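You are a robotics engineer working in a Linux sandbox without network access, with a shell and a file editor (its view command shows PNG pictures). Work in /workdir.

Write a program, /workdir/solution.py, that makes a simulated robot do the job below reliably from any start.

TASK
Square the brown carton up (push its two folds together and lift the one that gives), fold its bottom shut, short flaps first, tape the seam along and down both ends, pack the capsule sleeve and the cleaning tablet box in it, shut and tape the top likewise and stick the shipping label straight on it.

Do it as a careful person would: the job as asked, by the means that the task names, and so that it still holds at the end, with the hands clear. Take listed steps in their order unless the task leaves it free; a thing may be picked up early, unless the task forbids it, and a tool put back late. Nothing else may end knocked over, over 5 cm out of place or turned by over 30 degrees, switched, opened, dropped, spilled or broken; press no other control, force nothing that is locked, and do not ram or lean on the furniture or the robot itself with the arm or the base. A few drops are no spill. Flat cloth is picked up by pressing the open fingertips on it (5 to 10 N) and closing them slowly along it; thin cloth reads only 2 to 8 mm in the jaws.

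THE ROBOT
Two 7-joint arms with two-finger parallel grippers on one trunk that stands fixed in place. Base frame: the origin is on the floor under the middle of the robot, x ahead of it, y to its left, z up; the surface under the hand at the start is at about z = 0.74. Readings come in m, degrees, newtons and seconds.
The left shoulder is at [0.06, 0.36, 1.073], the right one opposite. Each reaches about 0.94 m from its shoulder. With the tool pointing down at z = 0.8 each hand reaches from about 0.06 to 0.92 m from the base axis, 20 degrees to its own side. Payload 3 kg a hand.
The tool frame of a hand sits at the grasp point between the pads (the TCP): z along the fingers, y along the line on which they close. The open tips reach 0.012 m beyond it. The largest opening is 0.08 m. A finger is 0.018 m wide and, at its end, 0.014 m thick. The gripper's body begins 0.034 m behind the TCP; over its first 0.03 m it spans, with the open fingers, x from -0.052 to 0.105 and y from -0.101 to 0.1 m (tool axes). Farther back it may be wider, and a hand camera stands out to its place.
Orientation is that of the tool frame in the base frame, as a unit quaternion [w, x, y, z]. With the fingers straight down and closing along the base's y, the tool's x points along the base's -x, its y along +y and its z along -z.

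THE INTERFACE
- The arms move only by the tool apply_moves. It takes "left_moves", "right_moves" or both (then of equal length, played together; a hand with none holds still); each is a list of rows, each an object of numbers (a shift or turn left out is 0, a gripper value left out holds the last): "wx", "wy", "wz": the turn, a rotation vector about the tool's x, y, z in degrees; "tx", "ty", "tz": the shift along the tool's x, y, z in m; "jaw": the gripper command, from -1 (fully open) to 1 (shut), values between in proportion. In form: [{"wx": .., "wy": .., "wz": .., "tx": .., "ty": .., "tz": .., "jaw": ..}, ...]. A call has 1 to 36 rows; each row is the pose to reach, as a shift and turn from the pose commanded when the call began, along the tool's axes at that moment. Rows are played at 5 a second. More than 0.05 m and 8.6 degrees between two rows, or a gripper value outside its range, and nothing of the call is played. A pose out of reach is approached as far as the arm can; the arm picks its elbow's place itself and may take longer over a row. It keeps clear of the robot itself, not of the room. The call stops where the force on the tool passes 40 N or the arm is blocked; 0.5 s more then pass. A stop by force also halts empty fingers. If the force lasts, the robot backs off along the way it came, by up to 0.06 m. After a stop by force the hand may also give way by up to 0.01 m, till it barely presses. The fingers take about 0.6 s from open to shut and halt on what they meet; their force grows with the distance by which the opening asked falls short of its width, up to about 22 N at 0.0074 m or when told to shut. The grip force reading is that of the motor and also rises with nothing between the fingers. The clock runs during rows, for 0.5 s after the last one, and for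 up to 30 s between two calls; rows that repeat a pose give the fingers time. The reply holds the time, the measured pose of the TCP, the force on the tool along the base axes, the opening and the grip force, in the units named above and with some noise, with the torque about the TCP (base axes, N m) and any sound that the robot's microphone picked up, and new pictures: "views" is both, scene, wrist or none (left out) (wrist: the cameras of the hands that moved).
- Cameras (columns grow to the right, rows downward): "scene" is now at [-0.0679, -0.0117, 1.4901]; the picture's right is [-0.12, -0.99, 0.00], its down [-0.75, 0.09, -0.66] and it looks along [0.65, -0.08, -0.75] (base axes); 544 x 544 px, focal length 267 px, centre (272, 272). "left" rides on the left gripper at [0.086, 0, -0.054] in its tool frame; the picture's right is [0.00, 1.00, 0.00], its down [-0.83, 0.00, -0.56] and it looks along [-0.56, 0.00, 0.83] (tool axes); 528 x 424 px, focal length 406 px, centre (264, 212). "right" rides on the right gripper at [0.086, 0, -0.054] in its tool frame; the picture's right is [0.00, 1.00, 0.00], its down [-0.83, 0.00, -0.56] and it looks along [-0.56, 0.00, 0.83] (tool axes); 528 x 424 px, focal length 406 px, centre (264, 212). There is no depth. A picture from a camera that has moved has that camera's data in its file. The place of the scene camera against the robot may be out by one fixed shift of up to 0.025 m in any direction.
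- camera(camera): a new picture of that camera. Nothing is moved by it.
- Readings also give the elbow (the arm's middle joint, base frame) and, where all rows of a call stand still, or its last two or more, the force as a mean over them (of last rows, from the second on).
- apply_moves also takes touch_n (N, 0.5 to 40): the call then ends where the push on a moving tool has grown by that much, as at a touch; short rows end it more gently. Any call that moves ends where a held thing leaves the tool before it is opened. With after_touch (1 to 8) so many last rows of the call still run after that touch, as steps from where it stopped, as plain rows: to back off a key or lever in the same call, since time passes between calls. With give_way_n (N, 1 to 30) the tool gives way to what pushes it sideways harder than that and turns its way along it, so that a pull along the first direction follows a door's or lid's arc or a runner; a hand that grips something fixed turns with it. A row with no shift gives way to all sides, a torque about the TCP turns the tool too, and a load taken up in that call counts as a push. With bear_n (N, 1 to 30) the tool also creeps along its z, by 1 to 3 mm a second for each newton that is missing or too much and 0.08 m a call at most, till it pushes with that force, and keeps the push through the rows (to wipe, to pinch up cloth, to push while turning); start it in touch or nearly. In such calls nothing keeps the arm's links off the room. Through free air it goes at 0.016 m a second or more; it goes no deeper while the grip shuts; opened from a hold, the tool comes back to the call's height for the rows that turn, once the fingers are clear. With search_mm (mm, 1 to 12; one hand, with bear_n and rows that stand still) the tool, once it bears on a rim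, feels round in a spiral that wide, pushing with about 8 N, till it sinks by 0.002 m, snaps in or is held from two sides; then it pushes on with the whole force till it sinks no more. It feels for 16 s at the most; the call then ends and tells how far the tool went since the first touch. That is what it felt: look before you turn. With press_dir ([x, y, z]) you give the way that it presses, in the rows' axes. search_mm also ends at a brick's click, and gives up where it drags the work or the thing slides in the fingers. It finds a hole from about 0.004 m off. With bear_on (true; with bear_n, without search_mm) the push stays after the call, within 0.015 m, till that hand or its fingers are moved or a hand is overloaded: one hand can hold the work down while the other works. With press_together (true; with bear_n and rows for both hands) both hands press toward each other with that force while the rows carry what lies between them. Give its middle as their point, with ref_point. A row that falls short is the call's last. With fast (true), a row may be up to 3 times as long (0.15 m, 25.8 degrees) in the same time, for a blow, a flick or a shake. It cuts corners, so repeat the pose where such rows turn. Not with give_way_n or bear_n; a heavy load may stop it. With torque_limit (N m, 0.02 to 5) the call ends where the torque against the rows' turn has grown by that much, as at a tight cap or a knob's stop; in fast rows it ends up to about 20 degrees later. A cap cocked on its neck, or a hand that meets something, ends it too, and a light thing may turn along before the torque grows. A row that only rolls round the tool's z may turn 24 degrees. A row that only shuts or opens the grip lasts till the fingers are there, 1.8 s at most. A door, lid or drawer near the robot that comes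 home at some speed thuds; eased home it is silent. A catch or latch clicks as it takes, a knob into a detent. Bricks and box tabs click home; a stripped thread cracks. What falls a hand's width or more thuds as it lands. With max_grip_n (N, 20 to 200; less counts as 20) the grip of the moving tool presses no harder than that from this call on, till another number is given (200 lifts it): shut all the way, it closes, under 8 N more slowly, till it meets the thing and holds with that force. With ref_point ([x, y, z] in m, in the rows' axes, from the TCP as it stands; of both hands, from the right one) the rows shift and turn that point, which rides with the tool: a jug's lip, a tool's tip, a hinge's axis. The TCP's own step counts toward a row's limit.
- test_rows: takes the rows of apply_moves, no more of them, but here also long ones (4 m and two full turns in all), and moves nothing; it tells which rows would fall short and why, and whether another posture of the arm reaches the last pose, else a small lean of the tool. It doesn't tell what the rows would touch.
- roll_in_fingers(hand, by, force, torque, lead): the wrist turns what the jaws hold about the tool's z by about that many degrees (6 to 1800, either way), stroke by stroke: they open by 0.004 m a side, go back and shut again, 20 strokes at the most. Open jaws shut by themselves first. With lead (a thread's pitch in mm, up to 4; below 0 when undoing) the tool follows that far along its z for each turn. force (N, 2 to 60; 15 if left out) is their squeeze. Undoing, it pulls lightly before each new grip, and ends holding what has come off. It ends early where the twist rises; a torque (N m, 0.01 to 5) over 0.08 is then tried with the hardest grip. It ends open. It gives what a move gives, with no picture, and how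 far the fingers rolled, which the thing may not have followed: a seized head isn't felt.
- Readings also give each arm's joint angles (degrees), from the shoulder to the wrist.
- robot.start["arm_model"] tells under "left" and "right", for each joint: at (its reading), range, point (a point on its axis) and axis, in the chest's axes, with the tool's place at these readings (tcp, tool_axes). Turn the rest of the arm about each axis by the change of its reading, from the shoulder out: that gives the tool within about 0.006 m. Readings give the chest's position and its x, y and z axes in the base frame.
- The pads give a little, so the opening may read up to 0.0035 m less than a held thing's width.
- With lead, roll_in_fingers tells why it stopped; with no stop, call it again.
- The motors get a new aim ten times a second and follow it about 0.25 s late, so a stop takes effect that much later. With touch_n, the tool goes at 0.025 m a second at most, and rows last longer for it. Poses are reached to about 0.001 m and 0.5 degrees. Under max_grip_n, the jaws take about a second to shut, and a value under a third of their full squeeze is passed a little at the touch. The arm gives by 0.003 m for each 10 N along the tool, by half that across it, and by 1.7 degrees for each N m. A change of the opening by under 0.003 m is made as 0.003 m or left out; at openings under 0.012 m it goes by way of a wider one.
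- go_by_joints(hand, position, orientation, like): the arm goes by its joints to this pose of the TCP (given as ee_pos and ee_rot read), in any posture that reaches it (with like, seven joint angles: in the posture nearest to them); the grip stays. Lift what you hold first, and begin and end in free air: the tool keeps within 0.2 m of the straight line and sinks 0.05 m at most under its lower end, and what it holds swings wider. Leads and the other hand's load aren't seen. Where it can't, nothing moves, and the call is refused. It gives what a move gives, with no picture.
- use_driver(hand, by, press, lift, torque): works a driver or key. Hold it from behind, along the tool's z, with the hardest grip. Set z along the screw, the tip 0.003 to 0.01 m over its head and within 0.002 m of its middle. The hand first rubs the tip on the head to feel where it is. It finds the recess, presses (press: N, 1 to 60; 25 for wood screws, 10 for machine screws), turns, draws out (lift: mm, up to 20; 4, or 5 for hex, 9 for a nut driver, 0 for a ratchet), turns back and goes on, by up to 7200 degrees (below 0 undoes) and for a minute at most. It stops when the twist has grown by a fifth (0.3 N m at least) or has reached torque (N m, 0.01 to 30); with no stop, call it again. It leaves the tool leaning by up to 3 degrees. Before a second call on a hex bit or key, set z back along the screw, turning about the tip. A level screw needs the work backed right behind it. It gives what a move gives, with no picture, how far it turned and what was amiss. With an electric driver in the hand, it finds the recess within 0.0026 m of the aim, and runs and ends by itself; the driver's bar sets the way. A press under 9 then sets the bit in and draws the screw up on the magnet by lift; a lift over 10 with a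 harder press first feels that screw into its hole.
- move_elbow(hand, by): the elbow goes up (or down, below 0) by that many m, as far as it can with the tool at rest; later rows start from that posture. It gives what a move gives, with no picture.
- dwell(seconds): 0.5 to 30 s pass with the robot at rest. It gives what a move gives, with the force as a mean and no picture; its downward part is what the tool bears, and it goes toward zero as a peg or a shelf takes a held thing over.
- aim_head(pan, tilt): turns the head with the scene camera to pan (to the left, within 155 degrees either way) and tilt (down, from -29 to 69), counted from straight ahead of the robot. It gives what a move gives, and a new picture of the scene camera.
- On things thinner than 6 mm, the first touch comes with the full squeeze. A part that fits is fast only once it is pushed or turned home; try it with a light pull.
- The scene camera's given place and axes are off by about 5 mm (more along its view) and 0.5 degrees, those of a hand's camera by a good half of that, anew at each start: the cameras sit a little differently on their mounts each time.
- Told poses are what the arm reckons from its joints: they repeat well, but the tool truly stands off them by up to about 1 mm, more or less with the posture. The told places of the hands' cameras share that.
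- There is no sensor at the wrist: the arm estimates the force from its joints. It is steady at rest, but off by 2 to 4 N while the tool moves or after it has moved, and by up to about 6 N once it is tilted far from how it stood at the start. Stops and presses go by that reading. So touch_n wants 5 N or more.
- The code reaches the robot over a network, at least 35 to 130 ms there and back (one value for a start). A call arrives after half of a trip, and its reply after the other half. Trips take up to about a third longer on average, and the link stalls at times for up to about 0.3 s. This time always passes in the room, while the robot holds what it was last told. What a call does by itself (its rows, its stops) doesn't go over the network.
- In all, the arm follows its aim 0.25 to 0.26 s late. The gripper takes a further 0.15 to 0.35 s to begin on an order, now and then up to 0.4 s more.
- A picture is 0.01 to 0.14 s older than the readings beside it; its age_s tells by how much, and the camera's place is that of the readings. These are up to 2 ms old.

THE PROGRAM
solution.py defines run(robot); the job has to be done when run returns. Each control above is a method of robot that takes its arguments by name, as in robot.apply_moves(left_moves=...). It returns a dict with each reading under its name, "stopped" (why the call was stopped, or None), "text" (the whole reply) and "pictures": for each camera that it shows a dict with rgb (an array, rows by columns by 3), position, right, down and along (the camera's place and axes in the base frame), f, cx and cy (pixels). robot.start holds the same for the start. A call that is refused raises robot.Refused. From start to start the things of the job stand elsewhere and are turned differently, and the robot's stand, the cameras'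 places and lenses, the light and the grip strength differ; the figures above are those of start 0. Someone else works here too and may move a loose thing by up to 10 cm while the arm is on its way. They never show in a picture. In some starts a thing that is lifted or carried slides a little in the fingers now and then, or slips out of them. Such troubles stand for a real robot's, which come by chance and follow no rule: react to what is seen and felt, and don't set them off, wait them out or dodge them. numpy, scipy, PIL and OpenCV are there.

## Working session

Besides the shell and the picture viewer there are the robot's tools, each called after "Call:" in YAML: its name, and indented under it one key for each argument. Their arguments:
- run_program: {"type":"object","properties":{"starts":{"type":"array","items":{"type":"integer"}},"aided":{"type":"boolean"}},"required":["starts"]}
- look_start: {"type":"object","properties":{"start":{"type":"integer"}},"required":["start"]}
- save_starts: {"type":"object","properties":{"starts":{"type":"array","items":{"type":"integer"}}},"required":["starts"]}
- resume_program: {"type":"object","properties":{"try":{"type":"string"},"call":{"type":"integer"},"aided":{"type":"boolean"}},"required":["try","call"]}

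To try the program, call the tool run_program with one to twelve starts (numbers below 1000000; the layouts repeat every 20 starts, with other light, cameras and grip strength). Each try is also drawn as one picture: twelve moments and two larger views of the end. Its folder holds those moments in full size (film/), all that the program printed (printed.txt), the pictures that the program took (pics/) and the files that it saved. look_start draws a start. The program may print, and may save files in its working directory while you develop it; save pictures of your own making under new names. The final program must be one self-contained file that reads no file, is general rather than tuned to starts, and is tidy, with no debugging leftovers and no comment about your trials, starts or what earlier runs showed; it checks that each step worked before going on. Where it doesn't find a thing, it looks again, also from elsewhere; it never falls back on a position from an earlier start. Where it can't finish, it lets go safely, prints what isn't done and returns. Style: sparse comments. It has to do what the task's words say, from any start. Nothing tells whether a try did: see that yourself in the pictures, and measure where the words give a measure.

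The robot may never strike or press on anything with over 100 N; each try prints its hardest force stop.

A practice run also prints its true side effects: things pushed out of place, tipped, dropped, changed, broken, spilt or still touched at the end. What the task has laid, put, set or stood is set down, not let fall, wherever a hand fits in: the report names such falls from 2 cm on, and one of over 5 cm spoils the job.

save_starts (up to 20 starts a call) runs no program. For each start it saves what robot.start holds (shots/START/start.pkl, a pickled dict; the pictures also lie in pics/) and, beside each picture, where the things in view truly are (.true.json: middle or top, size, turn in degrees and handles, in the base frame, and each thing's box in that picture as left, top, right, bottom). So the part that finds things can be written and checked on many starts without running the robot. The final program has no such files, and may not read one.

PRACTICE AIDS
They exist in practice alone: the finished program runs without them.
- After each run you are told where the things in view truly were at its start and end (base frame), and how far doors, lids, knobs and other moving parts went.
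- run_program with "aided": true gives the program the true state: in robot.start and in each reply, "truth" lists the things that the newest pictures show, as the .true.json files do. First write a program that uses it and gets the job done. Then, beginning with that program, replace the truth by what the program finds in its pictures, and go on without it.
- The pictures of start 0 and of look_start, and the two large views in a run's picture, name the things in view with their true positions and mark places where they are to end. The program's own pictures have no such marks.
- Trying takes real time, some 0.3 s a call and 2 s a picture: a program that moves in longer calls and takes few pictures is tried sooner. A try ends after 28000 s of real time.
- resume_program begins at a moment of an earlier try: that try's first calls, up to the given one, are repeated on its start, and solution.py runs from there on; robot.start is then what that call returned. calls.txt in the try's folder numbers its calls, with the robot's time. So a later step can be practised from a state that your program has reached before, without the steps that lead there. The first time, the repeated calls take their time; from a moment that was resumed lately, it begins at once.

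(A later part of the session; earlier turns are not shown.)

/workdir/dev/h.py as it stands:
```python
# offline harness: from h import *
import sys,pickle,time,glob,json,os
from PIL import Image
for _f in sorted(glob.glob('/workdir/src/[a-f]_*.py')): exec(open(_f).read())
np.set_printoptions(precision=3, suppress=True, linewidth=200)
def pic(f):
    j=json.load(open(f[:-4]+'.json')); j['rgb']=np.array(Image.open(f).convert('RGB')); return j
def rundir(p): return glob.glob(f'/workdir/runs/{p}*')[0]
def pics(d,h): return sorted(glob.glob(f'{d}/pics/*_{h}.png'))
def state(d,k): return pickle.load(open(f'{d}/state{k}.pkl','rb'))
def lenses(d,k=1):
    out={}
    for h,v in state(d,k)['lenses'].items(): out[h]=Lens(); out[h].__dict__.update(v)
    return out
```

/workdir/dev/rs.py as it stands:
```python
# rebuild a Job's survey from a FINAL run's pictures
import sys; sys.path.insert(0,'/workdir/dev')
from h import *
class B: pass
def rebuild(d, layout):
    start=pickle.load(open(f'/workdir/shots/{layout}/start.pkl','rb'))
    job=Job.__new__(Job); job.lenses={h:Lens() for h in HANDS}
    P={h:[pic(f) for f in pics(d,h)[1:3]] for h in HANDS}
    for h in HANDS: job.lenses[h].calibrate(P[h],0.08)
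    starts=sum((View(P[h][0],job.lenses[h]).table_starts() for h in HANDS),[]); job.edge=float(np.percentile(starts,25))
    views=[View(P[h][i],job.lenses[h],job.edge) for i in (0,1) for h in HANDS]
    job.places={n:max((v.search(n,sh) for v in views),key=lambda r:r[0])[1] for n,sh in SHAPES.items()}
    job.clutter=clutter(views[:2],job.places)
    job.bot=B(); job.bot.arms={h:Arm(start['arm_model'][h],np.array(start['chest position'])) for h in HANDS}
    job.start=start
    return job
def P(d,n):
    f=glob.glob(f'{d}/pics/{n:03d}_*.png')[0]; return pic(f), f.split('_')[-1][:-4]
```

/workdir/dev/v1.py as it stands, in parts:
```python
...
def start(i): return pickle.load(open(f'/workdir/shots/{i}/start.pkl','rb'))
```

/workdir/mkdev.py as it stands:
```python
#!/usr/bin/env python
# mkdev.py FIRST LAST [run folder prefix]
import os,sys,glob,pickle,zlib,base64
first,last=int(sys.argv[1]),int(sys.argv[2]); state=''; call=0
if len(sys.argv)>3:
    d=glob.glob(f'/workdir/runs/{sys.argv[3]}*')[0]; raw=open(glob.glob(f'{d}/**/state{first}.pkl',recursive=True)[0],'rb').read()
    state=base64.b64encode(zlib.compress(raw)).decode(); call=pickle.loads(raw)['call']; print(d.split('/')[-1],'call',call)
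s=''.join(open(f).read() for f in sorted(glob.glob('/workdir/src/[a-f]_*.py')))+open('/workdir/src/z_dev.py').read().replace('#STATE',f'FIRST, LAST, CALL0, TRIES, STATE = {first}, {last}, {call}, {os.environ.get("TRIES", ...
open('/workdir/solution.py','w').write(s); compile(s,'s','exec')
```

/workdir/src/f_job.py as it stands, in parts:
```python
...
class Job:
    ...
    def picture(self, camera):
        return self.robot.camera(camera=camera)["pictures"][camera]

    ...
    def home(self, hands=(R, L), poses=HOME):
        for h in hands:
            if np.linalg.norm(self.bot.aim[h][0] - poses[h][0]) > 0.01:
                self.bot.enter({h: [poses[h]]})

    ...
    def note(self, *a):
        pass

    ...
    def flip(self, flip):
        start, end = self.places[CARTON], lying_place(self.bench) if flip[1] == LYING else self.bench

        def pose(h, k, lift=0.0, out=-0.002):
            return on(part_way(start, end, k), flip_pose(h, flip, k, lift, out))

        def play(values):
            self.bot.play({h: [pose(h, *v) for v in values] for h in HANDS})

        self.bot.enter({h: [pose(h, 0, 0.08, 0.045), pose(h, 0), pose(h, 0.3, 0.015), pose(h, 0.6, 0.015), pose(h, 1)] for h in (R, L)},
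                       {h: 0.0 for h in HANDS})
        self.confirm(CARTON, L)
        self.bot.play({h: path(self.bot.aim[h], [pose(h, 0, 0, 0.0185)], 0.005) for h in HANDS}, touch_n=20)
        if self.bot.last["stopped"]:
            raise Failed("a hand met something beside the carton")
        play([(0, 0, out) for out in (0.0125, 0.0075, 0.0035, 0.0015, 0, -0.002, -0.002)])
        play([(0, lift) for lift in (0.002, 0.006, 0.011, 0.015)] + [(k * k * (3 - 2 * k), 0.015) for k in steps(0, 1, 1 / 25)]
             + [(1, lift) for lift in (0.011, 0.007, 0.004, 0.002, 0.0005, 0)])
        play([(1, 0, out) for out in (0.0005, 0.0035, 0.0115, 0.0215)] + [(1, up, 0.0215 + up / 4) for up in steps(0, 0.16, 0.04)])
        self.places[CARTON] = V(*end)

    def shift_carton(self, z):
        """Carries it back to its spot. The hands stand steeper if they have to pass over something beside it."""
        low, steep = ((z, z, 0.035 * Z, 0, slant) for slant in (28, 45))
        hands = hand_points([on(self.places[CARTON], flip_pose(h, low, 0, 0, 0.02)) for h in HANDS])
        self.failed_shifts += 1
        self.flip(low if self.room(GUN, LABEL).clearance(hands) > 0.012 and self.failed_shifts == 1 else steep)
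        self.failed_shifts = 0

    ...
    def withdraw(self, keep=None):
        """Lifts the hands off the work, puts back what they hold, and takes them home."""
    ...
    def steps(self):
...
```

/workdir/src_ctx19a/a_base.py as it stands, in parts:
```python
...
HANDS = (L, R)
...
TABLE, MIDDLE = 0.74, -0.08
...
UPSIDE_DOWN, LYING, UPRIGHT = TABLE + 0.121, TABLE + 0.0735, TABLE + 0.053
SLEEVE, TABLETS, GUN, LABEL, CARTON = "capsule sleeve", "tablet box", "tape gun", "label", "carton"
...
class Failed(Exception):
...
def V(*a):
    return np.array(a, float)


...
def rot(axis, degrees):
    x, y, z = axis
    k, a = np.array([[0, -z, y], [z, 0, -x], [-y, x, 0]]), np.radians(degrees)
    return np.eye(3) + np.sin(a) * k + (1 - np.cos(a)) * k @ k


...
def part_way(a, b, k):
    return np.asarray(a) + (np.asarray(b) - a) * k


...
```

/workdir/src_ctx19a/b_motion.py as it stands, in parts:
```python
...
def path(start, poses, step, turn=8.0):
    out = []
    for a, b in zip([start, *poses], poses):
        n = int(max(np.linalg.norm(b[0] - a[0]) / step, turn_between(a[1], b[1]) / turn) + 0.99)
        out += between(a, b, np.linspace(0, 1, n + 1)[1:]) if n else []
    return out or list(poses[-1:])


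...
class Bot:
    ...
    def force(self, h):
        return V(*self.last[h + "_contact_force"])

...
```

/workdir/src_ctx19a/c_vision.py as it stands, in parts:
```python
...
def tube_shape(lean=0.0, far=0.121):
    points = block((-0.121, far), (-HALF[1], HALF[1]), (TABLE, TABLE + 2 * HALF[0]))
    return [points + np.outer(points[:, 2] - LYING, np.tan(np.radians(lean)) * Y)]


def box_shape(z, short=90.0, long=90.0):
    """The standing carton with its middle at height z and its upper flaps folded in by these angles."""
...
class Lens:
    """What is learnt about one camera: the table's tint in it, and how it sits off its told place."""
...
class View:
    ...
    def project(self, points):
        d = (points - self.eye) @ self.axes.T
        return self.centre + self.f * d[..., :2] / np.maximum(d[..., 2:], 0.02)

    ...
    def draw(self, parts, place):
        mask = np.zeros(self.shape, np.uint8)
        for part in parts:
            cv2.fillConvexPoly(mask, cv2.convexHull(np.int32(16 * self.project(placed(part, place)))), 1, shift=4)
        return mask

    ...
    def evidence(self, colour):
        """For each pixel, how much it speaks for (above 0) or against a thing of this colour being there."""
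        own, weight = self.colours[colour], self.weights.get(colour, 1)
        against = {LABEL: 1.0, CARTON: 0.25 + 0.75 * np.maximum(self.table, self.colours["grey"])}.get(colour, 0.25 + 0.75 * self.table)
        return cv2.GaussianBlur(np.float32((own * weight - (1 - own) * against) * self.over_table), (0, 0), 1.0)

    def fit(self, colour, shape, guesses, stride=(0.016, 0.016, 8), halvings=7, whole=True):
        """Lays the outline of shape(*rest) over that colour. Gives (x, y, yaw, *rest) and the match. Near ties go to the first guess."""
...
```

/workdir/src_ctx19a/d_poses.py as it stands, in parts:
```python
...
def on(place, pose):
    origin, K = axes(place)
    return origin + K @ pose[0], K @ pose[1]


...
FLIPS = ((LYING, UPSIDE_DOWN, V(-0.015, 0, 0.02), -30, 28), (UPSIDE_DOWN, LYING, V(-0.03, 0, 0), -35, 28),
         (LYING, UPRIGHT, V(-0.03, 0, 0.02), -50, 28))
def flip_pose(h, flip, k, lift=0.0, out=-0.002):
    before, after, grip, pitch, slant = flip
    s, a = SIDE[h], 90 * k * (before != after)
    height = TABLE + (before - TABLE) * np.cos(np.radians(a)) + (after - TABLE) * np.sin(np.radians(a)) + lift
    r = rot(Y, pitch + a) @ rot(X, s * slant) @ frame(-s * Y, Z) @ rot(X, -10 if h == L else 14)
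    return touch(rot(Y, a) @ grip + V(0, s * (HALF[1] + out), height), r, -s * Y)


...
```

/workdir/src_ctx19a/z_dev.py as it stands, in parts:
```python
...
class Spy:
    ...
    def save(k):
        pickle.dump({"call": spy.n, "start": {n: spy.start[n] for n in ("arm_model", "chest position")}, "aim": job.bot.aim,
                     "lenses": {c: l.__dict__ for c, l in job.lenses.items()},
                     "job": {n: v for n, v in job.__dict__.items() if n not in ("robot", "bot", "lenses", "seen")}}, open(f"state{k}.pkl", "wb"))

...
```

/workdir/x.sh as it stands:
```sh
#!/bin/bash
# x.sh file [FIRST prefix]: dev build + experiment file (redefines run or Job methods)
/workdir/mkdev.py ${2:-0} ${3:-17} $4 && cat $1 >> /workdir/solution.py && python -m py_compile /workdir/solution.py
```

```bash
cd /workdir
cat dev/mkstate2.py; sed -n 1,173p src/z_dev.py | cut -c1-200; cat src/g_run.py
```

```text
# state for resuming a FINAL run with a lost gun: mkstate2.py DIR LAYOUT CALL STEP taped(0/1) [tablets x y yaw] [sleeve x y yaw]
import sys; sys.path.insert(0,'/workdir/dev')
from rs import *
d,layout,call,step,taped=sys.argv[1],*map(int,sys.argv[2:6]); v=list(map(float,sys.argv[6:]))
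job=rebuild(d,layout); places=dict(job.places); home=places[GUN].copy()
bench=choose_bench(Room(job.clutter,*(solid(BODIES[n],places[n]) for n in (GUN,LABEL))),Room(job.clutter,*(solid(BODIES[n],places[n]) for n in SIZE)),job.edge)
places[CARTON]=bench.copy(); z=UPRIGHT if step==14 else UPSIDE_DOWN
if step==14: places[SLEEVE]=places[TABLETS]=places[CARTON]
else:
    if v: places[TABLETS]=V(*v[:3])
    if v[3:]: places[SLEEVE]=V(*v[3:6])
print('bench',bench,places)
pickle.dump({"call":call,"start":{n:job.start[n] for n in ("arm_model","chest position")},"aim":None,"lenses":{c:l.__dict__ for c,l in job.lenses.items()},
  "job":dict(places=places,shapes={CARTON:box_shape(z,*((90,90) if taped else (85,50)))},edge=job.edge,clutter=job.clutter,bench=bench,lost={GUN:home},
   strips=[UPSIDE_DOWN]*(step==14)+[z]*taped,fresh_strip=bool(taped))},open(d+f'/state{step}.pkl','wb'))
import base64, pickle, sys, traceback, zlib
np.set_printoptions(precision=3, suppress=True, linewidth=200)
#STATE
LOG = open("log.txt", "w", buffering=1)
VERBOSE = FIRST > 0


def log(*a, loud=False):
    print(*a, file=LOG)
    if loud or VERBOSE:
        print(*a)


WATCH = {"capsule sleeve": "cap", "cleaning tablet box": "tab", "red tape gun": "gun", "label feeder": "feeder", "brown carton": "carton"}


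class Spy:
    def __init__(self, robot):
        self.r, self.start, self.Refused, self.n, self.T, self.t = robot, robot.start, robot.Refused, CALL0, {}, 0
        self.last, self.seen, self.inhand, self.shots = robot.start, {}, {}, []

    def watch(self, reply):
        for t in reply.get("truth", []):
            n = WATCH.get(t["name"])
            if n is None:
                continue
            c = V(*t["centre"])
            poses = {}
            for h in HANDS:
                w, x, y, z = self.last[h + "_ee_rot"]
                poses[h] = V(*self.last[h + "_ee_pos"]), Rotation.from_quat([x, y, z, w]).as_matrix()
            h = min(HANDS, key=lambda h: np.linalg.norm(poses[h][0] - c))
            d = np.linalg.norm(poses[h][0] - c)
            holder = [k for k, v in self.job.held.items() if v[0][:3] == n or v[0] == GUN and n == "gun"]
            if holder:
                rel = poses[holder[0]][1].T @ (c - poses[holder[0]][0])
                if n in self.inhand and np.linalg.norm(rel - self.inhand[n]) > 0.004:
                    log("  SLID", self.n, n, (1000 * self.inhand[n]).round(), (1000 * rel).round(), t["yaw"], t.get("tilt"), loud=np.linalg.norm(rel - self.inhand[n]) > 0.008 and not (n != 'gun' and p
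                    self.inhand[n] = rel
                self.inhand.setdefault(n, rel)
            else:
                if n in self.seen and n not in self.inhand and np.linalg.norm(c - self.seen[n][0]) > 0.015 and (n != "carton" or min(d, self.seen[n][1]) > 0.19):
                    log("  MOVED", n, "calls", self.seen[n][2], self.n, "t%.0f" % self.t, self.seen[n][0], c, "tcp %.2f>%.2f" % (self.seen[n][1], d), loud=n != "carton" or self.n - self.seen[n][2] < 3
                self.inhand.pop(n, None)
            self.seen[n] = c, d, self.n

    def __getattr__(self, name):
        def call(**kw):
            before = self.last
            try:
                reply = getattr(self.r, name)(**kw)
            except self.Refused as e:
                log("  ! refused", name, kw.get("hand"), str(e)[:150], loud=name != "go_by_joints")
                raise
            self.n += 1
            self.t = reply.get("time_s", self.t)
            if "time_s" in reply:
                self.last = reply
            for line in reply["text"].split("\n"):
                if "short" in line or "leant" in line or ("heard" in line and "rip" not in line and "snap" not in line) or "stopped in" in line:
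                    log("  !", self.n, line[:200 if "short" in line else 100], loud="as much as was asked" not in line)
            if name == "go_by_joints":
                h = kw["hand"]
                arm, q0, q1 = self.job.bot.arms[h], *(np.radians(r[h + "_joint angles"]) for r in (before, reply))
                poses = [arm.forward(q0 + (q1 - q0) * k)[:2] for k in np.linspace(0, 1, 15)]
                tops = np.array([p - r[:, 2] * d for p, r in poses for d in (0.21, 0.255)])
                lamp = np.maximum(1.39 - tops[:, 2], 0.57 - 0.47 * (tops[:, 2] - 1.39) - tops[:, 0])[tops[:, 1] > -0.25]
                print("  J", self.n, h[0], *np.degrees(q0).round().astype(int), ">", *np.degrees(q1).round().astype(int), "low %.2f lamp %.2f" % (hand_points(poses)[:, 2].min(), lamp.min(initial=1) - 
            self.T = {t["name"].replace("brown carton ", ""): t for t in reply.get("truth", [])} or self.T
            self.shots = self.shots[-5:] + list(reply.get("pictures", {}).items())
            self.watch(reply)
            return reply
        return call


def true_place(T, name):
    if name in SIZE:
        t = T.get("capsule sleeve" if name == SLEEVE else "cleaning tablet box")
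        return t and V(*t["centre"][:2], t["yaw"])
    if name == LABEL:
        t = T.get("shipping label")
        return t and V(*t["centre"][:2], t["yaw"] + 90)
    if name == GUN:
        t = T.get("red tape gun")
        return t and V(*t["handles"][0][:2], t["yaw"])
    w = T.get("back wall")
    if w and w["now"] > 170:
        a = wrap(np.degrees(np.arctan2(w["axis"][1], w["axis"][0])), 180)
        return V(*(V(*w["centre"]) + rot(Z, a) @ V(0, 0.07, 0))[:2], a)
    for a, c, turn in (("left", "right", 0), ("back", "front", 90)):
        for end in ("bottom", "top"):
            if f"{a} {end} flap" in T and f"{c} {end} flap" in T:
                p, q = (np.array(T[f"{n} {end} flap"]["pivot"]) for n in (a, c))
                if abs(p[2] - q[2]) < 0.02 and p[2] > 0.825:
                    return V(*(p + q)[:2] / 2, np.degrees(np.arctan2(*(p - q)[1::-1])) - 90 + turn)
    if w and abs(w["axis"][2]) < 0.3:
        return V(*w["centre"][:2], np.degrees(np.arctan2(w["axis"][1], w["axis"][0])))


def short(v):
    if isinstance(v, (np.ndarray, tuple, list)):
        v = np.asarray(v, float)
        return str(v.round().astype(int) if abs(v).max() > 1.2 and not isinstance(v, tuple) else v.round(3)).replace("  ", " ")
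    return "%.4f" % v if isinstance(v, (float, np.floating)) else str(v)[:40]


def note(self, tag, *a):
    T = self.robot.T
    if tag in SHAPES:
        p = true_place(T, tag)
        err = "?" if p is None else "%.0f %.0f %.1f" % (*(a[0] - [*p, *a[0][3:]])[:2] * 1000, wrap(a[0][2] - p[2], 180))
        fl = " ".join(f"{n[0]}{n.split()[1][0]}{t['now']:.0f}" for n, t in sorted(T.items()) if "now" in t and n[0] in "bl") if tag == CARTON else ""
        log(" ", tag[:3], "%.3f %.3f" % tuple(a[0][:2]), a[0][2:].round(1), "m%.2f" % a[1], "err", err, fl, loud=a[1] < 0.65)
    elif tag == "fallen":
        t = T.get("red tape gun")
        log("  fallen", self.robot.n, "-" if a[0] is None else "%.3f %.3f %.0f z%.3f p%.0f r%.0f" % (*a[0][:2], wrap(a[0][2]), a[0][3], *wrap(a[0][4:])), "m%.2f" % a[1], len(a[2]),
            "| true", t and "%.3f %.3f %.0f z%.3f tilt %s" % (*t["handles"][0][:2], t["yaw"], t["handles"][0][2], t.get("tilt")))
        pickle.dump(([(np.uint8(np.clip(self.robot.shots[-len(a[2]) + i][1]["rgb"], 0, 255)), self.robot.shots[-len(a[2]) + i][0], {k: v for k, v in self.robot.shots[-len(a[2]) + i][1].items() if k !=
                     t, a[0], {c: l.__dict__ for c, l in self.lenses.items()}), open(f"fallen{self.robot.n}.pkl", "wb"))
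    elif tag == "peek":
        out = []
        for h in HANDS:
            v = View(self.picture(h), self.lenses[h], self.edge, self.bot.gap(h))
            if a[0]:
                f, m = v.fit(CARTON, lambda: a[0], [self.places[CARTON]], (0.006, 0.006, 3), 4, whole=False)
                out += [short((f - self.places[CARTON]) * (1000, 1000, 1)), "%.2f" % m]
        log("  peek", self.robot.n, *out)
    elif tag == "trouble":
        log("  TROUBLE c%d" % self.robot.n, [f.name for f in traceback.extract_tb(sys.exc_info()[2])][1:], loud=True)
        log([(self.bot.pose(h)[0], self.bot.last[h + "_joint angles"]) for h in HANDS])
        self.picture("scene")
    else:
        log(" ", tag, *map(short, a))


Job.note = note


def run(robot):
    spy = Spy(robot)
    state = pickle.loads(zlib.decompress(base64.b64decode(STATE))) if STATE else None
    if state:
        spy.start = {**robot.start, **state["start"]}
    job = spy.job = Job(spy)
    if state:
        job.__dict__.update(state["job"])
        job.bot.aim = state["aim"] or job.bot.aim
        job.__dict__.pop("gun_load", None)
        job.shapes = job.shapes or {CARTON: box_shape(UPRIGHT if FIRST > 8 else UPSIDE_DOWN, 85, 48)}
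        job.seen = type("Blind", (), {"holds": lambda *a: False})()
        for c in HANDS:
            d = state["lenses"][c]
            job.lenses[c].__dict__.update(d if isinstance(d, dict) else {"tint": d[0], "shift": d[1]})

    def save(k):
        pickle.dump({"call": spy.n, "start": {n: spy.start[n] for n in ("arm_model", "chest position")}, "aim": job.bot.aim,
                     "lenses": {c: l.__dict__ for c, l in job.lenses.items()},
                     "job": {n: v for n, v in job.__dict__.items() if n not in ("robot", "bot", "lenses", "seen")}}, open(f"state{k}.pkl", "wb"))

    plan = job.steps()
    for k in range(FIRST, min(LAST, len(plan))):
        save(k)
        log(k, plan[k].what[:24], "t%.0f c%d" % (spy.t, spy.n))
        if not job.carry_out(plan[max(0, k - 1)], plan[k]):
            log("GAVE UP", k, loud=True)
            break
        if k == 1:
            log("  edge %.3f" % job.edge, "bench", job.bench, "flat", job.choose_flat(*SIZE))
    else:
        save(k + 1)
        log("END", k + 1, loud=True)
    if LAST >= len(plan):
        job.withdraw()
def run(robot):
    job = Job(robot)
    plan, done = job.steps(), 0
    try:
        while done < len(plan) and job.carry_out(plan[max(0, done - 1)], plan[done]):
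            done += 1
    finally:
        job.withdraw()
        undone = [*job.left_undone.values(), *(step.what for step in plan[done:])]
        print("Not done: " + "; ".join(undone) if undone else "The job is done.")
```

```bash
cd /workdir; cat > dev/mkstate3.py <<'E'
# state for resuming after a bad first flip: mkstate3.py FINALDIR LAYOUT OUTDIR CALL STEP
import sys; sys.path.insert(0,'/workdir/dev')
from rs import *
d,layout,out,call,step=sys.argv[1],int(sys.argv[2]),sys.argv[3],int(sys.argv[4]),int(sys.argv[5])
job=rebuild(d,layout); places=dict(job.places)
bench=V(0.4235,-0.05,-1.5); places[CARTON]=bench.copy(); places[TABLETS]=V(0.7,-0.158,0); places[TABLETS][2]=-90+round((job.places[TABLETS][2]+90)/180)*180
print('bench',bench,job.places,job.edge)
pickle.dump({"call":call,"start":{n:job.start[n] for n in ("arm_model","chest position")},"aim":None,"lenses":{c:l.__dict__ for c,l in job.lenses.items()},
  "job":dict(places=places,shapes={CARTON:tube_shape()},edge=job.edge,clutter=job.clutter,bench=bench)},open(out+f'/state{step}.pkl','wb'))
E
tail -3 runs/165_start8016/calls.txt; python dev/mkstate3.py runs/160_start8016 16 runs/165_start8016 76 2
cat > dev/x_nosq.py <<'E'

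Job.square = lambda self: self.home()
E
./x.sh dev/x_nosq.py 2 9 165
```

```text
74 162.3 s apply_moves
75 169.9 s apply_moves
76 172.2 s apply_moves
bench [ 0.423 -0.05  -1.5  ] {'carton': array([  0.476,  -0.068, -19.   ]), 'tape gun': array([ 0.456, -0.33 , -8.5  ]), 'label': array([ 0.589,  0.269, -3.5  ]), 'capsule sleeve': array([  0.716,   0.093, -85.5  ]), 'tablet box': array([ 0.661, -0.165, 73.   ])} 0.3220000000000002
165_start8016 call 76
```

Call:
resume_program:
  try: "165_start8016"
  call: 76
  aided: true

```text
start 8016: the program ran to its end; ended at 673 s after 215 calls; force stops 0; side effects: none; picture: runs/166_start8016/film.png
truly, at the start (base frame, m): capsule sleeve middle [0.713, 0.102, 0.76], turned 95.0 degrees; brown carton inside top [0.461, 0.026, 0.813], turned -110.0 degrees; cleaning tablet box middle [0.661, -0.162, 0.757], turned -107.0 degrees; shipping label middle [0.593, 0.273, 0.815], turned -94.0 degrees; label feeder middle [0.619, 0.272, 0.777], turned -94.0 degrees; red tape gun middle [0.551, -0.324, 0.769], turned -9.0 degrees; long dark post middle [0.665, 0.455, 0.832], turned -90.0 degrees; brown carton back top flap middle [0.536, -0.15, 0.751], turned to 0.0 degrees (shut 90.0, open 0.0); long dark post middle [0.665, 0.505, 0.832], turned -90.0 degrees; brown carton back wall middle [0.455, -0.121, 0.751], turned to 178.0 degrees (shut 90.0, open 0.0); brass thumb nut middle [0.585, 0.46, 0.75], turned -90.0 degrees; leaflet middle [0.907, -0.124, 0.873], turned -93.0 degrees; brown carton front top flap middle [0.584, -0.019, 0.742], turned to 0.0 degrees (shut 90.0, open 0.0); short pale post middle [0.665, 0.555, 0.818], turned -90.0 degrees; brown carton left top flap middle [0.59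, 0.011, 0.748], turned to 0.0 degrees (shut 90.0, open 0.0); brass thumb nut middle [0.585, 0.515, 0.75], turned -90.0 degrees
truly, at the end (base frame, m): brown carton middle [0.495, -0.049, 0.792], turned -91.0 degrees; capsule sleeve middle [0.713, 0.102, 0.76], turned 95.0 degrees; brown carton inside top [0.424, -0.048, 0.748], turned -91.0 degrees; cleaning tablet box middle [0.7, -0.158, 0.757], turned -90.0 degrees; shipping label middle [0.593, 0.273, 0.815], turned -94.0 degrees; brown carton back top flap middle [0.353, -0.052, 0.879], turned to 1.3 degrees (shut 90.0, open 0.0); brown carton left top flap middle [0.426, 0.05, 0.875], turned to 1.3 degrees (shut 90.0, open 0.0); brown carton front top flap middle [0.496, -0.049, 0.879], turned to -0.3 degrees (shut 90.0, open 0.0); brown carton right top flap middle [0.421, -0.153, 0.875], turned to -0.1 degrees (shut 90.0, open 0.0); brown carton back wall middle [0.352, -0.052, 0.792], turned to 92.7 degrees (shut 90.0, open 0.0); brown carton left wall middle [0.426, 0.051, 0.792], turned to 87.3 degrees (shut 90.0, open 0.0); folded orange t-shirt middle [0.572, -0.585, 0.791], turned -90.0 degrees; folded orange t-shirt middle [0.572, -0.59, 0.771], turned -89.0 degrees; brown carton right wall middle [0.421, -0.153, 0.792], turned to 87.3 degrees (shut 90.0, open 0.0); red tape gun middle [0.556, -0.327, 0.769], turned -9.0 degrees; folded orange t-shirt middle [0.571, -0.583, 0.75], turned -91.0 degrees
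truly, parts that move: brown carton back top flap turns from 90 (shut) to 0 (open) degrees: 0 at the start, 0 to 1.8 on the way, 1.3 at the end; brown carton back wall turns from 90 (shut) to 0 (open) degrees: 178 at the start, 90.4 to 178 on the way, 92.7 at the end; brown carton front top flap turns from 90 (shut) to 0 (open) degrees: 0 at the start, -1.6 to 7.9 on the way, -0.3 at the end; brown carton left top flap turns from 90 (shut) to 0 (open) degrees: 0 at the start, -1 to 1.5 on the way, 1.3 at the end; brown carton left wall turns from 90 (shut) to 0 (open) degrees: 84.4 at the start, 63.6 to 89.6 on the way, 87.3 at the end; brown carton right wall turns from 90 (shut) to 0 (open) degrees: 84.4 at the start, 63.6 to 89.6 on the way, 87.3 at the end; brown carton left bottom flap turns from 90 (shut) to 0 (open) degrees: -0 at the start, -0 to 153.6 on the way, 91.1 at the end; brown carton right bottom flap turns from 90 (shut) to 0 (open) degrees: 0 at the start, 0 to 148 on the way, 90.2 at the end
0.456 -0.328 [-8.9] m0.76 err -0 -1 0.1 
  confirm car [-6 11 0] 0.6943
  hold [ 158 -38 -108 131 -86  32  68] [-1 0 12] 0.0000
  confirm tap [0. 0. 0.] 0.7853
  gun [ 26 55 26 57 33 122 61] 22.6000
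  ! 167 right hand out of reach, approached as far as the arm can: row 11 (row 11: the arm would meet the other arm; short by 0.004 m and 0.0 degrees)
  SLID 167 gun [-35.  17.  12.] [-33.  21.  12.] 121.0 91
Trouble in the step 'tape the bottom': the right arm fell short
  TROUBLE c167 ['tape', 'roll', 'play']
[(array([ 0.413, -0.098,  0.928]), [158.1, -38.0, -107.6, 130.6, -86.2, 31.7, 67.5]), (array([0.412, 0.108, 1.045]), [21.4, 48.0, 26.0, 68.0, 32.5, 120.0, 54.8])]
  ! 169 right hand out of reach, approached as far as the arm can: row 1 (row 1: the arm would meet the other arm; short by 0.012 m and 0.0 degrees)
  ! 170 right hand out of reach, approached as far as the arm can: row 2 (row 2: the arm would meet the other arm; short by 0.018 m and 0.0 degrees)
  SLID 174 gun [-33.  21.  12.] [-36.  18.  13.] 0.0 46
  car 0.408 -0.037 [ 2.9 85.  50. ] m0.95 err -3 -4 -0.5 bb53 bw93 lb93 lw87
  tap 0.458 -0.330 [-8.5] m0.77 err -0 -2 0.5 
  confirm car [-6 11 0] 0.7094
  hold [100 16 -42 138 34  3 -14] [-4 4 13] 0.0000
  confirm tap [0. 0. 0.] 0.8277
  gun [ 27 55 27 56 32 123 61] 23.2000
  SLID 211 gun [-36.  17.  12.] [-34.  22.  12.] 100.0 90
  roll [-1 4 -7] heard: rip, rip
  SLID 212 gun [-34.  22.  12.] [-37.  18.  13.] -93.0 90
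  roll [-2 -1 -6] heard: rip
  roll [-1 0 -4] 
  slid -0.0017 9.4000
  roll [ 0 2 11] heard: rip, rip
  roll [0 2 2] heard: rip, rip, rip, rip
  hold2 [-3 9 28]
  roll [ 0 -7 -5] heard: rip
  roll [ 0 -3 -3] heard: rip, rip
  roll [ 0 0 -5] heard: snap
  car 0.409 -0.038 [ 2.9 90.  90. ] m0.78 err -3 -5 -0.8 bb90 bw93 lb93 lw87
  tails [0.437 0.31 ]
7 lay the carton on its si t565 c247
  confirm car [ 8 -2 -2] 0.4968
Trouble in the step 'lay the carton on its side': the carton seems to have been moved
  TROUBLE c252 ['flip', 'confirm']
[(array([0.363, 0.125, 0.934]), [22.5, -14.9, 1.0, 166.9, 106.5, 49.3, -3.5]), (array([ 0.38 , -0.206,  0.935]), [8.4, -12.8, -5.3, 163.8, 77.0, 60.3, 0.9])]
  car 0.409 -0.040 [ 2.7 90.  90. ] m0.75 err -3 -6 -0.9 bb90 bw93 lb93 lw87
  tails [0.433 0.285]
  confirm car [ 7 -1 -2] 0.4790
  car 0.444 -0.053 [-0.1  0.2] m0.98 err -5 1 -0.1 bb90 bt1 bw93 lt1 lw87
8 stand it upright t640 c280
  confirm car [ 8 -6 3] 0.5690
  car 0.419 -0.057 [-0.9  0.   0. ] m0.91 err -4 -6 0.5 bt1 bw93 lt1 lw87
END 9
```

```bash
cd /workdir; head -30 runs/166_start8016/printed.txt | cut -c1-220; sed -n 408,520p src/f_job.py
```

```text
2 square the carton up t0 c76
  car 0.427 -0.035 [ 10.8 -10.5] m0.98 err -8 12 -0.8 bb0 bt0 bw103 lb0 lt2 lw77
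3 stand it bottom up t187 c84
  confirm car [16 -2 -2] 0.7612
Trouble in the step 'stand it bottom up': the carton seems to have been moved
  TROUBLE c88 ['flip', 'confirm']
[(array([0.373, 0.123, 0.907]), [41.0, -8.7, -16.4, 164.8, 116.6, 45.5, -6.2]), (array([ 0.434, -0.201,  0.907]), [8.7, 4.3, -6.4, 148.4, 69.0, 66.8, 3.0])]
  car 0.426 -0.036 [ 10.6 -10.5] m0.98 err -9 11 -0.9 bb0 bt0 bw103 lb0 lt2 lw77
  confirm car [17 -2 -2] 0.7830
  car 0.413 -0.043 [0.4 0.  0. ] m0.59 err -5 1 -1.0 bb0 bw105 lb0 lw75
  car 0.413 -0.042 [0.1 0.  0. ] m0.60 err -4 3 -1.3 bb0 bw105 lb0 lw75
  car 0.415 -0.035 [0.8 0.  0. ] m0.77 err -3 9 -0.6 bb0 bw105 lb0 lw75
4 fold the bottom's short  t250 c110
  confirm car [-23 -18 -14] 0.9303
  car 0.415 -0.043 [ 0.8 85.   0. ] m0.91 err -3 -5 -0.3 bb0 bw91 lb93 lw89
5 fold the bottom's long f t308 c127
  confirm car [-2 1 2] 0.8088
  car 0.412 -0.043 [ 0. 85. 50.] m0.96 err -4 -3 -0.6 bb52 bw93 lb93 lw87
6 tape the bottom t363 c144
  tap 0.456 -0.328 [-8.9] m0.76 err -0 -1 0.1 
  confirm car [-6 11 0] 0.6943
  hold [ 158 -38 -108 131 -86  32  68] [-1 0 12] 0.0000
  confirm tap [0. 0. 0.] 0.7853
  gun [ 26 55 26 57 33 122 61] 22.6000
  ! 167 right hand out of reach, approached as far as the arm can: row 11 (row 11: the arm would meet the other arm; short by 0.004 m and 0.0 degrees)
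  SLID 167 gun [-35.  17.  12.] [-33.  21.  12.] 121.0 91
Trouble in the step 'tape the bottom': the right arm fell short
  TROUBLE c167 ['tape', 'roll', 'play']
[(array([ 0.413, -0.098,  0.928]), [158.1, -38.0, -107.6, 130.6, -86.2, 31.7, 67.5]), (array([0.412, 0.108, 1.045]), [21.4, 48.0, 26.0, 68.0, 32.5, 120.0, 54.8])]
  ! 169 right hand out of reach, approached as far as the arm can: row 1 (row 1: the arm would meet the other arm; short by 0.012 m and 0.0 degrees)
            move, tried = self.way_home(lie, place, room), collections.Counter()
            if move:
                return move
            for station in stations(lie, place, room, self.edge)[:200]:
                for way in itertools.islice(slidings(lie, station[:3], room, self.bot.arms), int(tried[station[2]] < 3)):
                    tried[station[2]] += 1
                    slides.append(partial(self.slide_gun, *way))
                    if self.way_home(station, place, room):
                        return slides[-1]
        if not slides:
            raise Failed("the tape gun is out of reach")
        return slides[0]

    def fetch_gun(self, place):
        """Brings a gun that has slipped out back to its place."""
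        self.passes(partial(self.locate, CARTON, self.shapes[CARTON].copy))
        things = [solid(self.shapes[CARTON], self.places[CARTON]), *(solid(BODIES[name], self.places[name]) for name in (LABEL, *SIZE))]
        for _ in range(7):
            lie = self.find_fallen_gun()
            rooms = [Room(cells, *things) for cells in (self.clutter, trimmed(self.clutter, self.places[GUN]))]
            if abs(wrap(lie[5], 180)) > 60:
                self.tip_gun(lie, rooms[0])
            elif on_its_plate(lie) and np.all(abs(wrap(place - lie[:3])) < (0.018, 0.018, 8)):
                self.places[GUN] = lie[:3]
                return
            else:
                self.next_move(lie, place, rooms)()
        raise Failed("the tape gun isn't back in its place")

    def see_gun(self):
        place = self.places[GUN]
        if not self.passes(partial(self.locate, GUN)):
            self.lost[GUN] = place
            raise Failed("the tape gun doesn't lie as it did")

    def recover(self):
        """Finds what has slipped out. A gun that has done its work and can't be fetched doesn't hold up the rest."""
        for name, place in list(self.lost.items()):
            if name != GUN:
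                self.locate(name)
            elif self.failed_fetches < 2 or UPRIGHT not in self.strips:
                self.failed_fetches += 1
                self.fetch_gun(place)
                self.failed_fetches = 0
            else:
                self.left_undone[GUN] = "put the tape gun back"
            del self.lost[name]

    def tape(self, z):
        """The left hand holds the flaps down; the gun rolls up the left end, along the seam and down the right end."""
        bot, place, end, slid = self.bot, self.places[CARTON], HALF[1], 0.0

        def holding(along, *ups):
            return [on(place, hold_pose(z, along, up)) for up in ups]

        def roll(points):
            bot.heard = ""
            bot.play({R: [on(place, gun_pose(z, *point, slid=slid)) for point in points]})
            self.note("roll", bot.force(R), bot.heard)
            self.check_held(R)
            return bot.heard

        if self.fresh_strip:
            return
        self.see_gun()
        self.home([R])
        bot.enter({L: holding(-0.053, 0.13, 0)}, like=WRIST_CLEAR)
        self.confirm(CARTON, L)
        bot.move(L, *holding(-0.053, 0.055), gap=0.08)
        bot.creep(L, *holding(-0.053, 0.02))
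        bot.creep(L, *holding(-0.053, -0.004), gap=0.06)
        self.note("hold", bot.last["left_joint angles"], bot.force(L), bot.last["right_finger_force"])
        self.take_gun(-self.gun_shift * (z == UPRIGHT))
        detour = [on(place, pose) for pose in gun_detour(z)]
        self.gun_retreat = detour[-2::-1]
        bot.move(R, *detour)
        self.note("gun", bot.last["right_joint angles"], bot.last["right_finger_force"])
        press = np.interp(bot.last["right_finger_force"], (24, 40), (0.005, 0.002)) + 0.003 * self.strips.count(z)
        for deep in press + V(0, 0.003, 0.006, 0.009):
            rise = [(end - deep - 0.6 * press * ramp(up, -0.045, 0) + 0.005 * ramp(up, 0, 0.015), up) for up in steps(-0.045, 0.027, 0.0036)]
            if "rip" in roll([(end + out - deep, -0.045) for out in steps(0.03, 0, 0.003)] + rise[:7]) and "rip" in roll(rise[7:]):
                break
            bot.move(R, shifted(bot.aim[R], 0.04 * Y), detour[-1], step=0.01)
        else:
            raise Failed("the tape didn't take")
        roll([(end - s - deep, 0.027) for s in (0.005, 0.01)] + [(end - 0.01 - deep, 0.025)])
        rest = bot.force(R)[2]
        for up in steps(0.025, 0, 0.0015):
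            bot.play({R: [on(place, gun_pose(z, end - 0.01 - deep, up))]})
            if bot.force(R)[2] > rest + 7:
                slid = up - 0.012
                break
        self.note("slid", slid, bot.force(R)[2] - rest)
        if "rip" not in roll([(end - s, 0.0095) for s in steps(0.01 + deep, 0.05, 0.003)]):
            raise Failed("the tape didn't take")
        bot.creep(L, *holding(-0.053, 0.02), step=0.005)
        bot.move(L, on(place, shifted(hold_pose(z, -0.05, 0.04), -0.11 * X)))
        self.gun_retreat = [on(place, gun_pose(z, -end - 0.13, 0.05, -110))]
        roll([(end - s, 0.0095, np.interp(s, (0.05, 0.19), (-85, -130))) for s in steps(0.05, 0.2, 0.006)])
        bot.move(L, *holding(0.04, 0.04, 0.008))
        bot.creep(L, *holding(0.04, -0.005))
        self.note("hold2", bot.force(L))
        roll([(-end - out, 0.0095, -130) for out in steps(-0.007, 0.024, 0.004)]
             + [(-end - 0.024, 0.0095 - 0.0145 * k, -130 - 30 * k) for k in steps(0, 1, 0.15)]
             + [(-end - out, -0.005, -160) for out in steps(0.024, 0.004 - press / 2, 0.003)])
        roll([(-end - 0.004 + press / 2, up, -160) for up in steps(-0.005, -0.042, 0.004)])
        if "snap" not in roll([(-end - out, -0.042, np.interp(out, (0.02, 0.06), (-160, -141))) for out in steps(0.004, 0.13, 0.008)]):
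            raise Failed("the tape wasn't cut")
        self.strips.append(z)
        self.fresh_strip = True
        bot.move_all({R: self.gun_retreat, L: holding(0.04, 0.1)})
        self.gun_retreat = []
        self.put_back(R)
```

```bash
cd /workdir
cp -r src src_ctx20a
cat > dev/lean.py <<'E'
import sys; sys.path.insert(0,'/workdir/dev')
from h import *
def tipped_shape(parts, angle):
    points = np.vstack(parts) @ rot(Y, angle).T
    return [points - (points[:, 0].mean(), 0, points[:, 2].min() - TABLE)]
def est(f, parts, end, edge):
    v=View(pic(f),Lens(),edge)
    r,m=v.fit(CARTON, partial(tipped_shape,parts), [(*end,a) for a in (90,65,40)], (0.016,0.016,0,10),4,whole=False)
    im=np.uint8(np.clip(v.rgb,0,255)).copy(); mk=v.draw(tipped_shape(parts,r[3]),r)
    big=cv2.resize(im,None,fx=3,fy=3,interpolation=cv2.INTER_CUBIC); cs,_=cv2.findContours(cv2.resize(mk,None,fx=3,fy=3,interpolation=0),0,1); cv2.drawContours(big,cs,-1,(0,255,0),1)
    ev=cv2.resize(np.uint8(127+127*np.clip(v.evidence(CARTON),-1,1)),None,fx=3,fy=3,interpolation=0)
    c=np.int32(3*v.project(V(*end[:2],0.84))); sl=np.s_[max(0,c[1]-170):c[1]+170,c[0]-170:c[0]+170]
    return r,m,np.vstack([big[sl],np.dstack([ev[sl]]*3)])
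if __name__=='__main__':
    ims=[]
    for f in sys.argv[1:]:
        t=time.time(); r,m,im=est(f,tube_shape(),V(0.4235,-0.05,-1.5),0.322); print(f,r,m,time.time()-t); ims.append(im)
    Image.fromarray(np.hstack(ims)).save('/tmp/m.png')
E
ls runs/16[345]_start8016/pics | grep scene.png | tr '\n' ' '; python dev/lean.py runs/161_start8016/pics/096_scene.png $(ls runs/163_start8016/pics/*scene.png | tail -3 | sed -n '1p;3p') $(ls runs/164_start8016/pics/*scene.png | tail -2 | head -1)
```

```text
095_scene.png 096_scene.png 097_scene.png 098_scene.png 099_scene.png 100_scene.png 101_scene.png 102_scene.png 103_scene.png 095_scene.png 096_scene.png 097_scene.png 095_scene.png 096_scene.png 097_scene.png runs/161_start8016/pics/096_scene.png [ 0.44 -0.05 -1.5  50.  ] 0.5171329573921907 0.12401866912841797
runs/163_start8016/pics/101_scene.png [ 0.458 -0.042 -1.5   22.5  ] 0.7635646788572896 0.11467909812927246
runs/163_start8016/pics/103_scene.png [ 0.407 -0.038 -1.5   85.   ] 0.8705789938151158 0.09375262260437012
runs/164_start8016/pics/096_scene.png [ 0.385 -0.056 -1.5   46.25 ] 0.5389646128896927 0.09867286682128906
```

View /tmp/m.png

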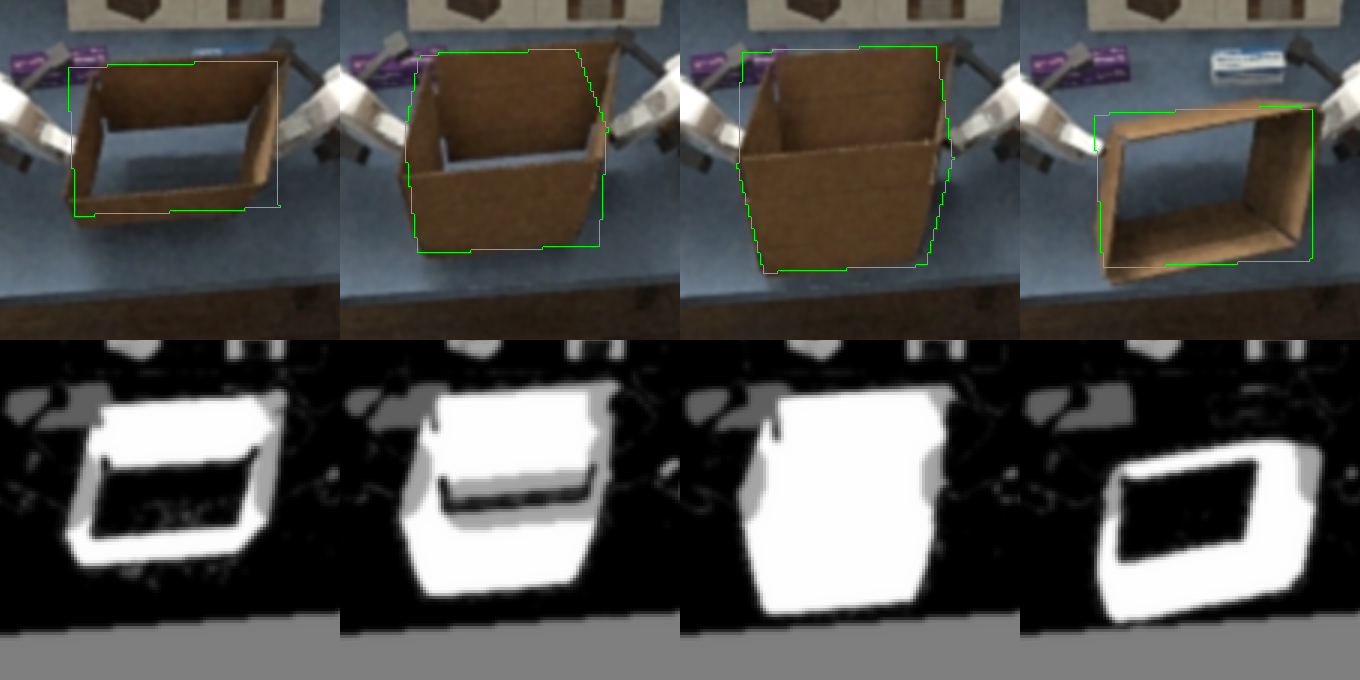

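```bash
cd /workdir; python - <<'E'
s=open('src/f_job.py').read()
old=s[s.index("        play([(0, lift) for lift in (0.002, 0.006, 0.011, 0.015)]"):s.index("    def shift_carton")]
new='''        turning = ([(0, lift) for lift in (0, 0.002, 0.006, 0.011, 0.015)] + [(k * k * (3 - 2 * k), 0.015) for k in steps(0, 1, 1 / 25)]
                   + [(1, lift) for lift in (0.011, 0.007, 0.004, 0.002, 0.0005, 0)])
        play(turning[1:])
        slid = flip is FLIPS[0] and self.would_topple(end)
        if slid:
            play(turning[::-1])
        k = 0 if slid else 1
        play([(k, 0, out) for out in (0.0005, 0.0035, 0.0115, 0.0215)] + [(k, up, 0.0215 + up / 4) for up in steps(0, 0.16, 0.04)])
        self.places[CARTON] = part_way(start, end, k)
        if slid:
            raise Failed("the carton slid between the hands")

    def would_topple(self, place):
        """Whether the table shows within the outline of the open carton that the hands are about to let go of."""
        view, shape = View(self.picture("scene"), Lens(), self.edge), box_shape(UPSIDE_DOWN, 0, 0)
        fitted = view.fit(CARTON, lambda: shape, [place], (0.008, 0.008, 0), 3)[0]
        share = cv2.mean(np.float32(view.table), view.draw(shape, fitted))[0]
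        self.note("topple", share)
        return share > 0.25

'''
s=s.replace(old,new); open('src/f_job.py','w').write(s)
E
cat > dev/lean2.py <<'E'
import sys; sys.path.insert(0,'/workdir/dev')
from h import *
for f in sys.argv[1:]:
    j=Job.__new__(Job); j.edge=0.322; j.picture=lambda c: pic(f); j.note=lambda *a: print(f,*a)
    j.would_topple(V(0.4235,-0.05,-1.5))
E
python dev/lean2.py runs/161_start8016/pics/096_scene.png $(ls runs/163_start8016/pics/*scene.png | tail -4) $(ls runs/164_start8016/pics/*scene.png | tail -2 | head -1) $(ls runs/165_start8016/pics/*scene.png | tail -2 | head -1)
python dev/mkstate3.py runs/160_start8016 16 runs/160_start8016 74 2
cat > dev/x_back.py <<'E'

def back(self):
    flip, start, end = FLIPS[0], V(0.4648, -0.0212, -7.57), V(0.4257, -0.0507, -1.79)
    pose = lambda h, k, lift=0.0, out=-0.002: on(part_way(start, end, k), flip_pose(h, flip, k, lift, out))
    def play(values):
        self.bot.play({h: [pose(h, *v) for v in values] for h in HANDS}, views="scene")
        w = self.robot.T.get("left wall") or self.robot.T.get("back wall")
        print(w["centre"], w["axis"], w["now"], self.bot.force(L), self.bot.force(R))
    turning = ([(0, lift) for lift in (0, 0.002, 0.006, 0.011, 0.015)] + [(k * k * (3 - 2 * k), 0.015) for k in steps(0, 1, 1 / 25)]
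               + [(1, lift) for lift in (0.011, 0.007, 0.004, 0.002, 0.0005, 0)])
    print(self.would_topple(end))
    play(turning[::-1])
    play([(0, 0, out) for out in (0.0005, 0.0035, 0.0115, 0.0215)] + [(0, up, 0.0215 + up / 4) for up in steps(0, 0.16, 0.04)])
    self.places[CARTON] = start
    Job.square = lambda self: None
    self.withdraw()
Job.square = back
E
./x.sh dev/x_back.py 2 6 160_start8016
```

```text
runs/161_start8016/pics/096_scene.png topple 0.27827903853047187
runs/163_start8016/pics/100_scene.png topple 0.2604556751768624
runs/163_start8016/pics/101_scene.png topple 0.06428979269908265
runs/163_start8016/pics/102_scene.png topple 0.02540609107241096
runs/163_start8016/pics/103_scene.png topple 0.018630029592763317
runs/164_start8016/pics/096_scene.png topple 0.27632492231672495
runs/165_start8016/pics/096_scene.png topple 0.3374698724480841
bench [ 0.423 -0.05  -1.5  ] {'carton': array([  0.476,  -0.068, -19.   ]), 'tape gun': array([ 0.456, -0.33 , -8.5  ]), 'label': array([ 0.589,  0.269, -3.5  ]), 'capsule sleeve': array([  0.716,   0.093, -85.5  ]), 'tablet box': array([ 0.661, -0.165, 73.   ])} 0.3220000000000002
160_start8016 call 74
```

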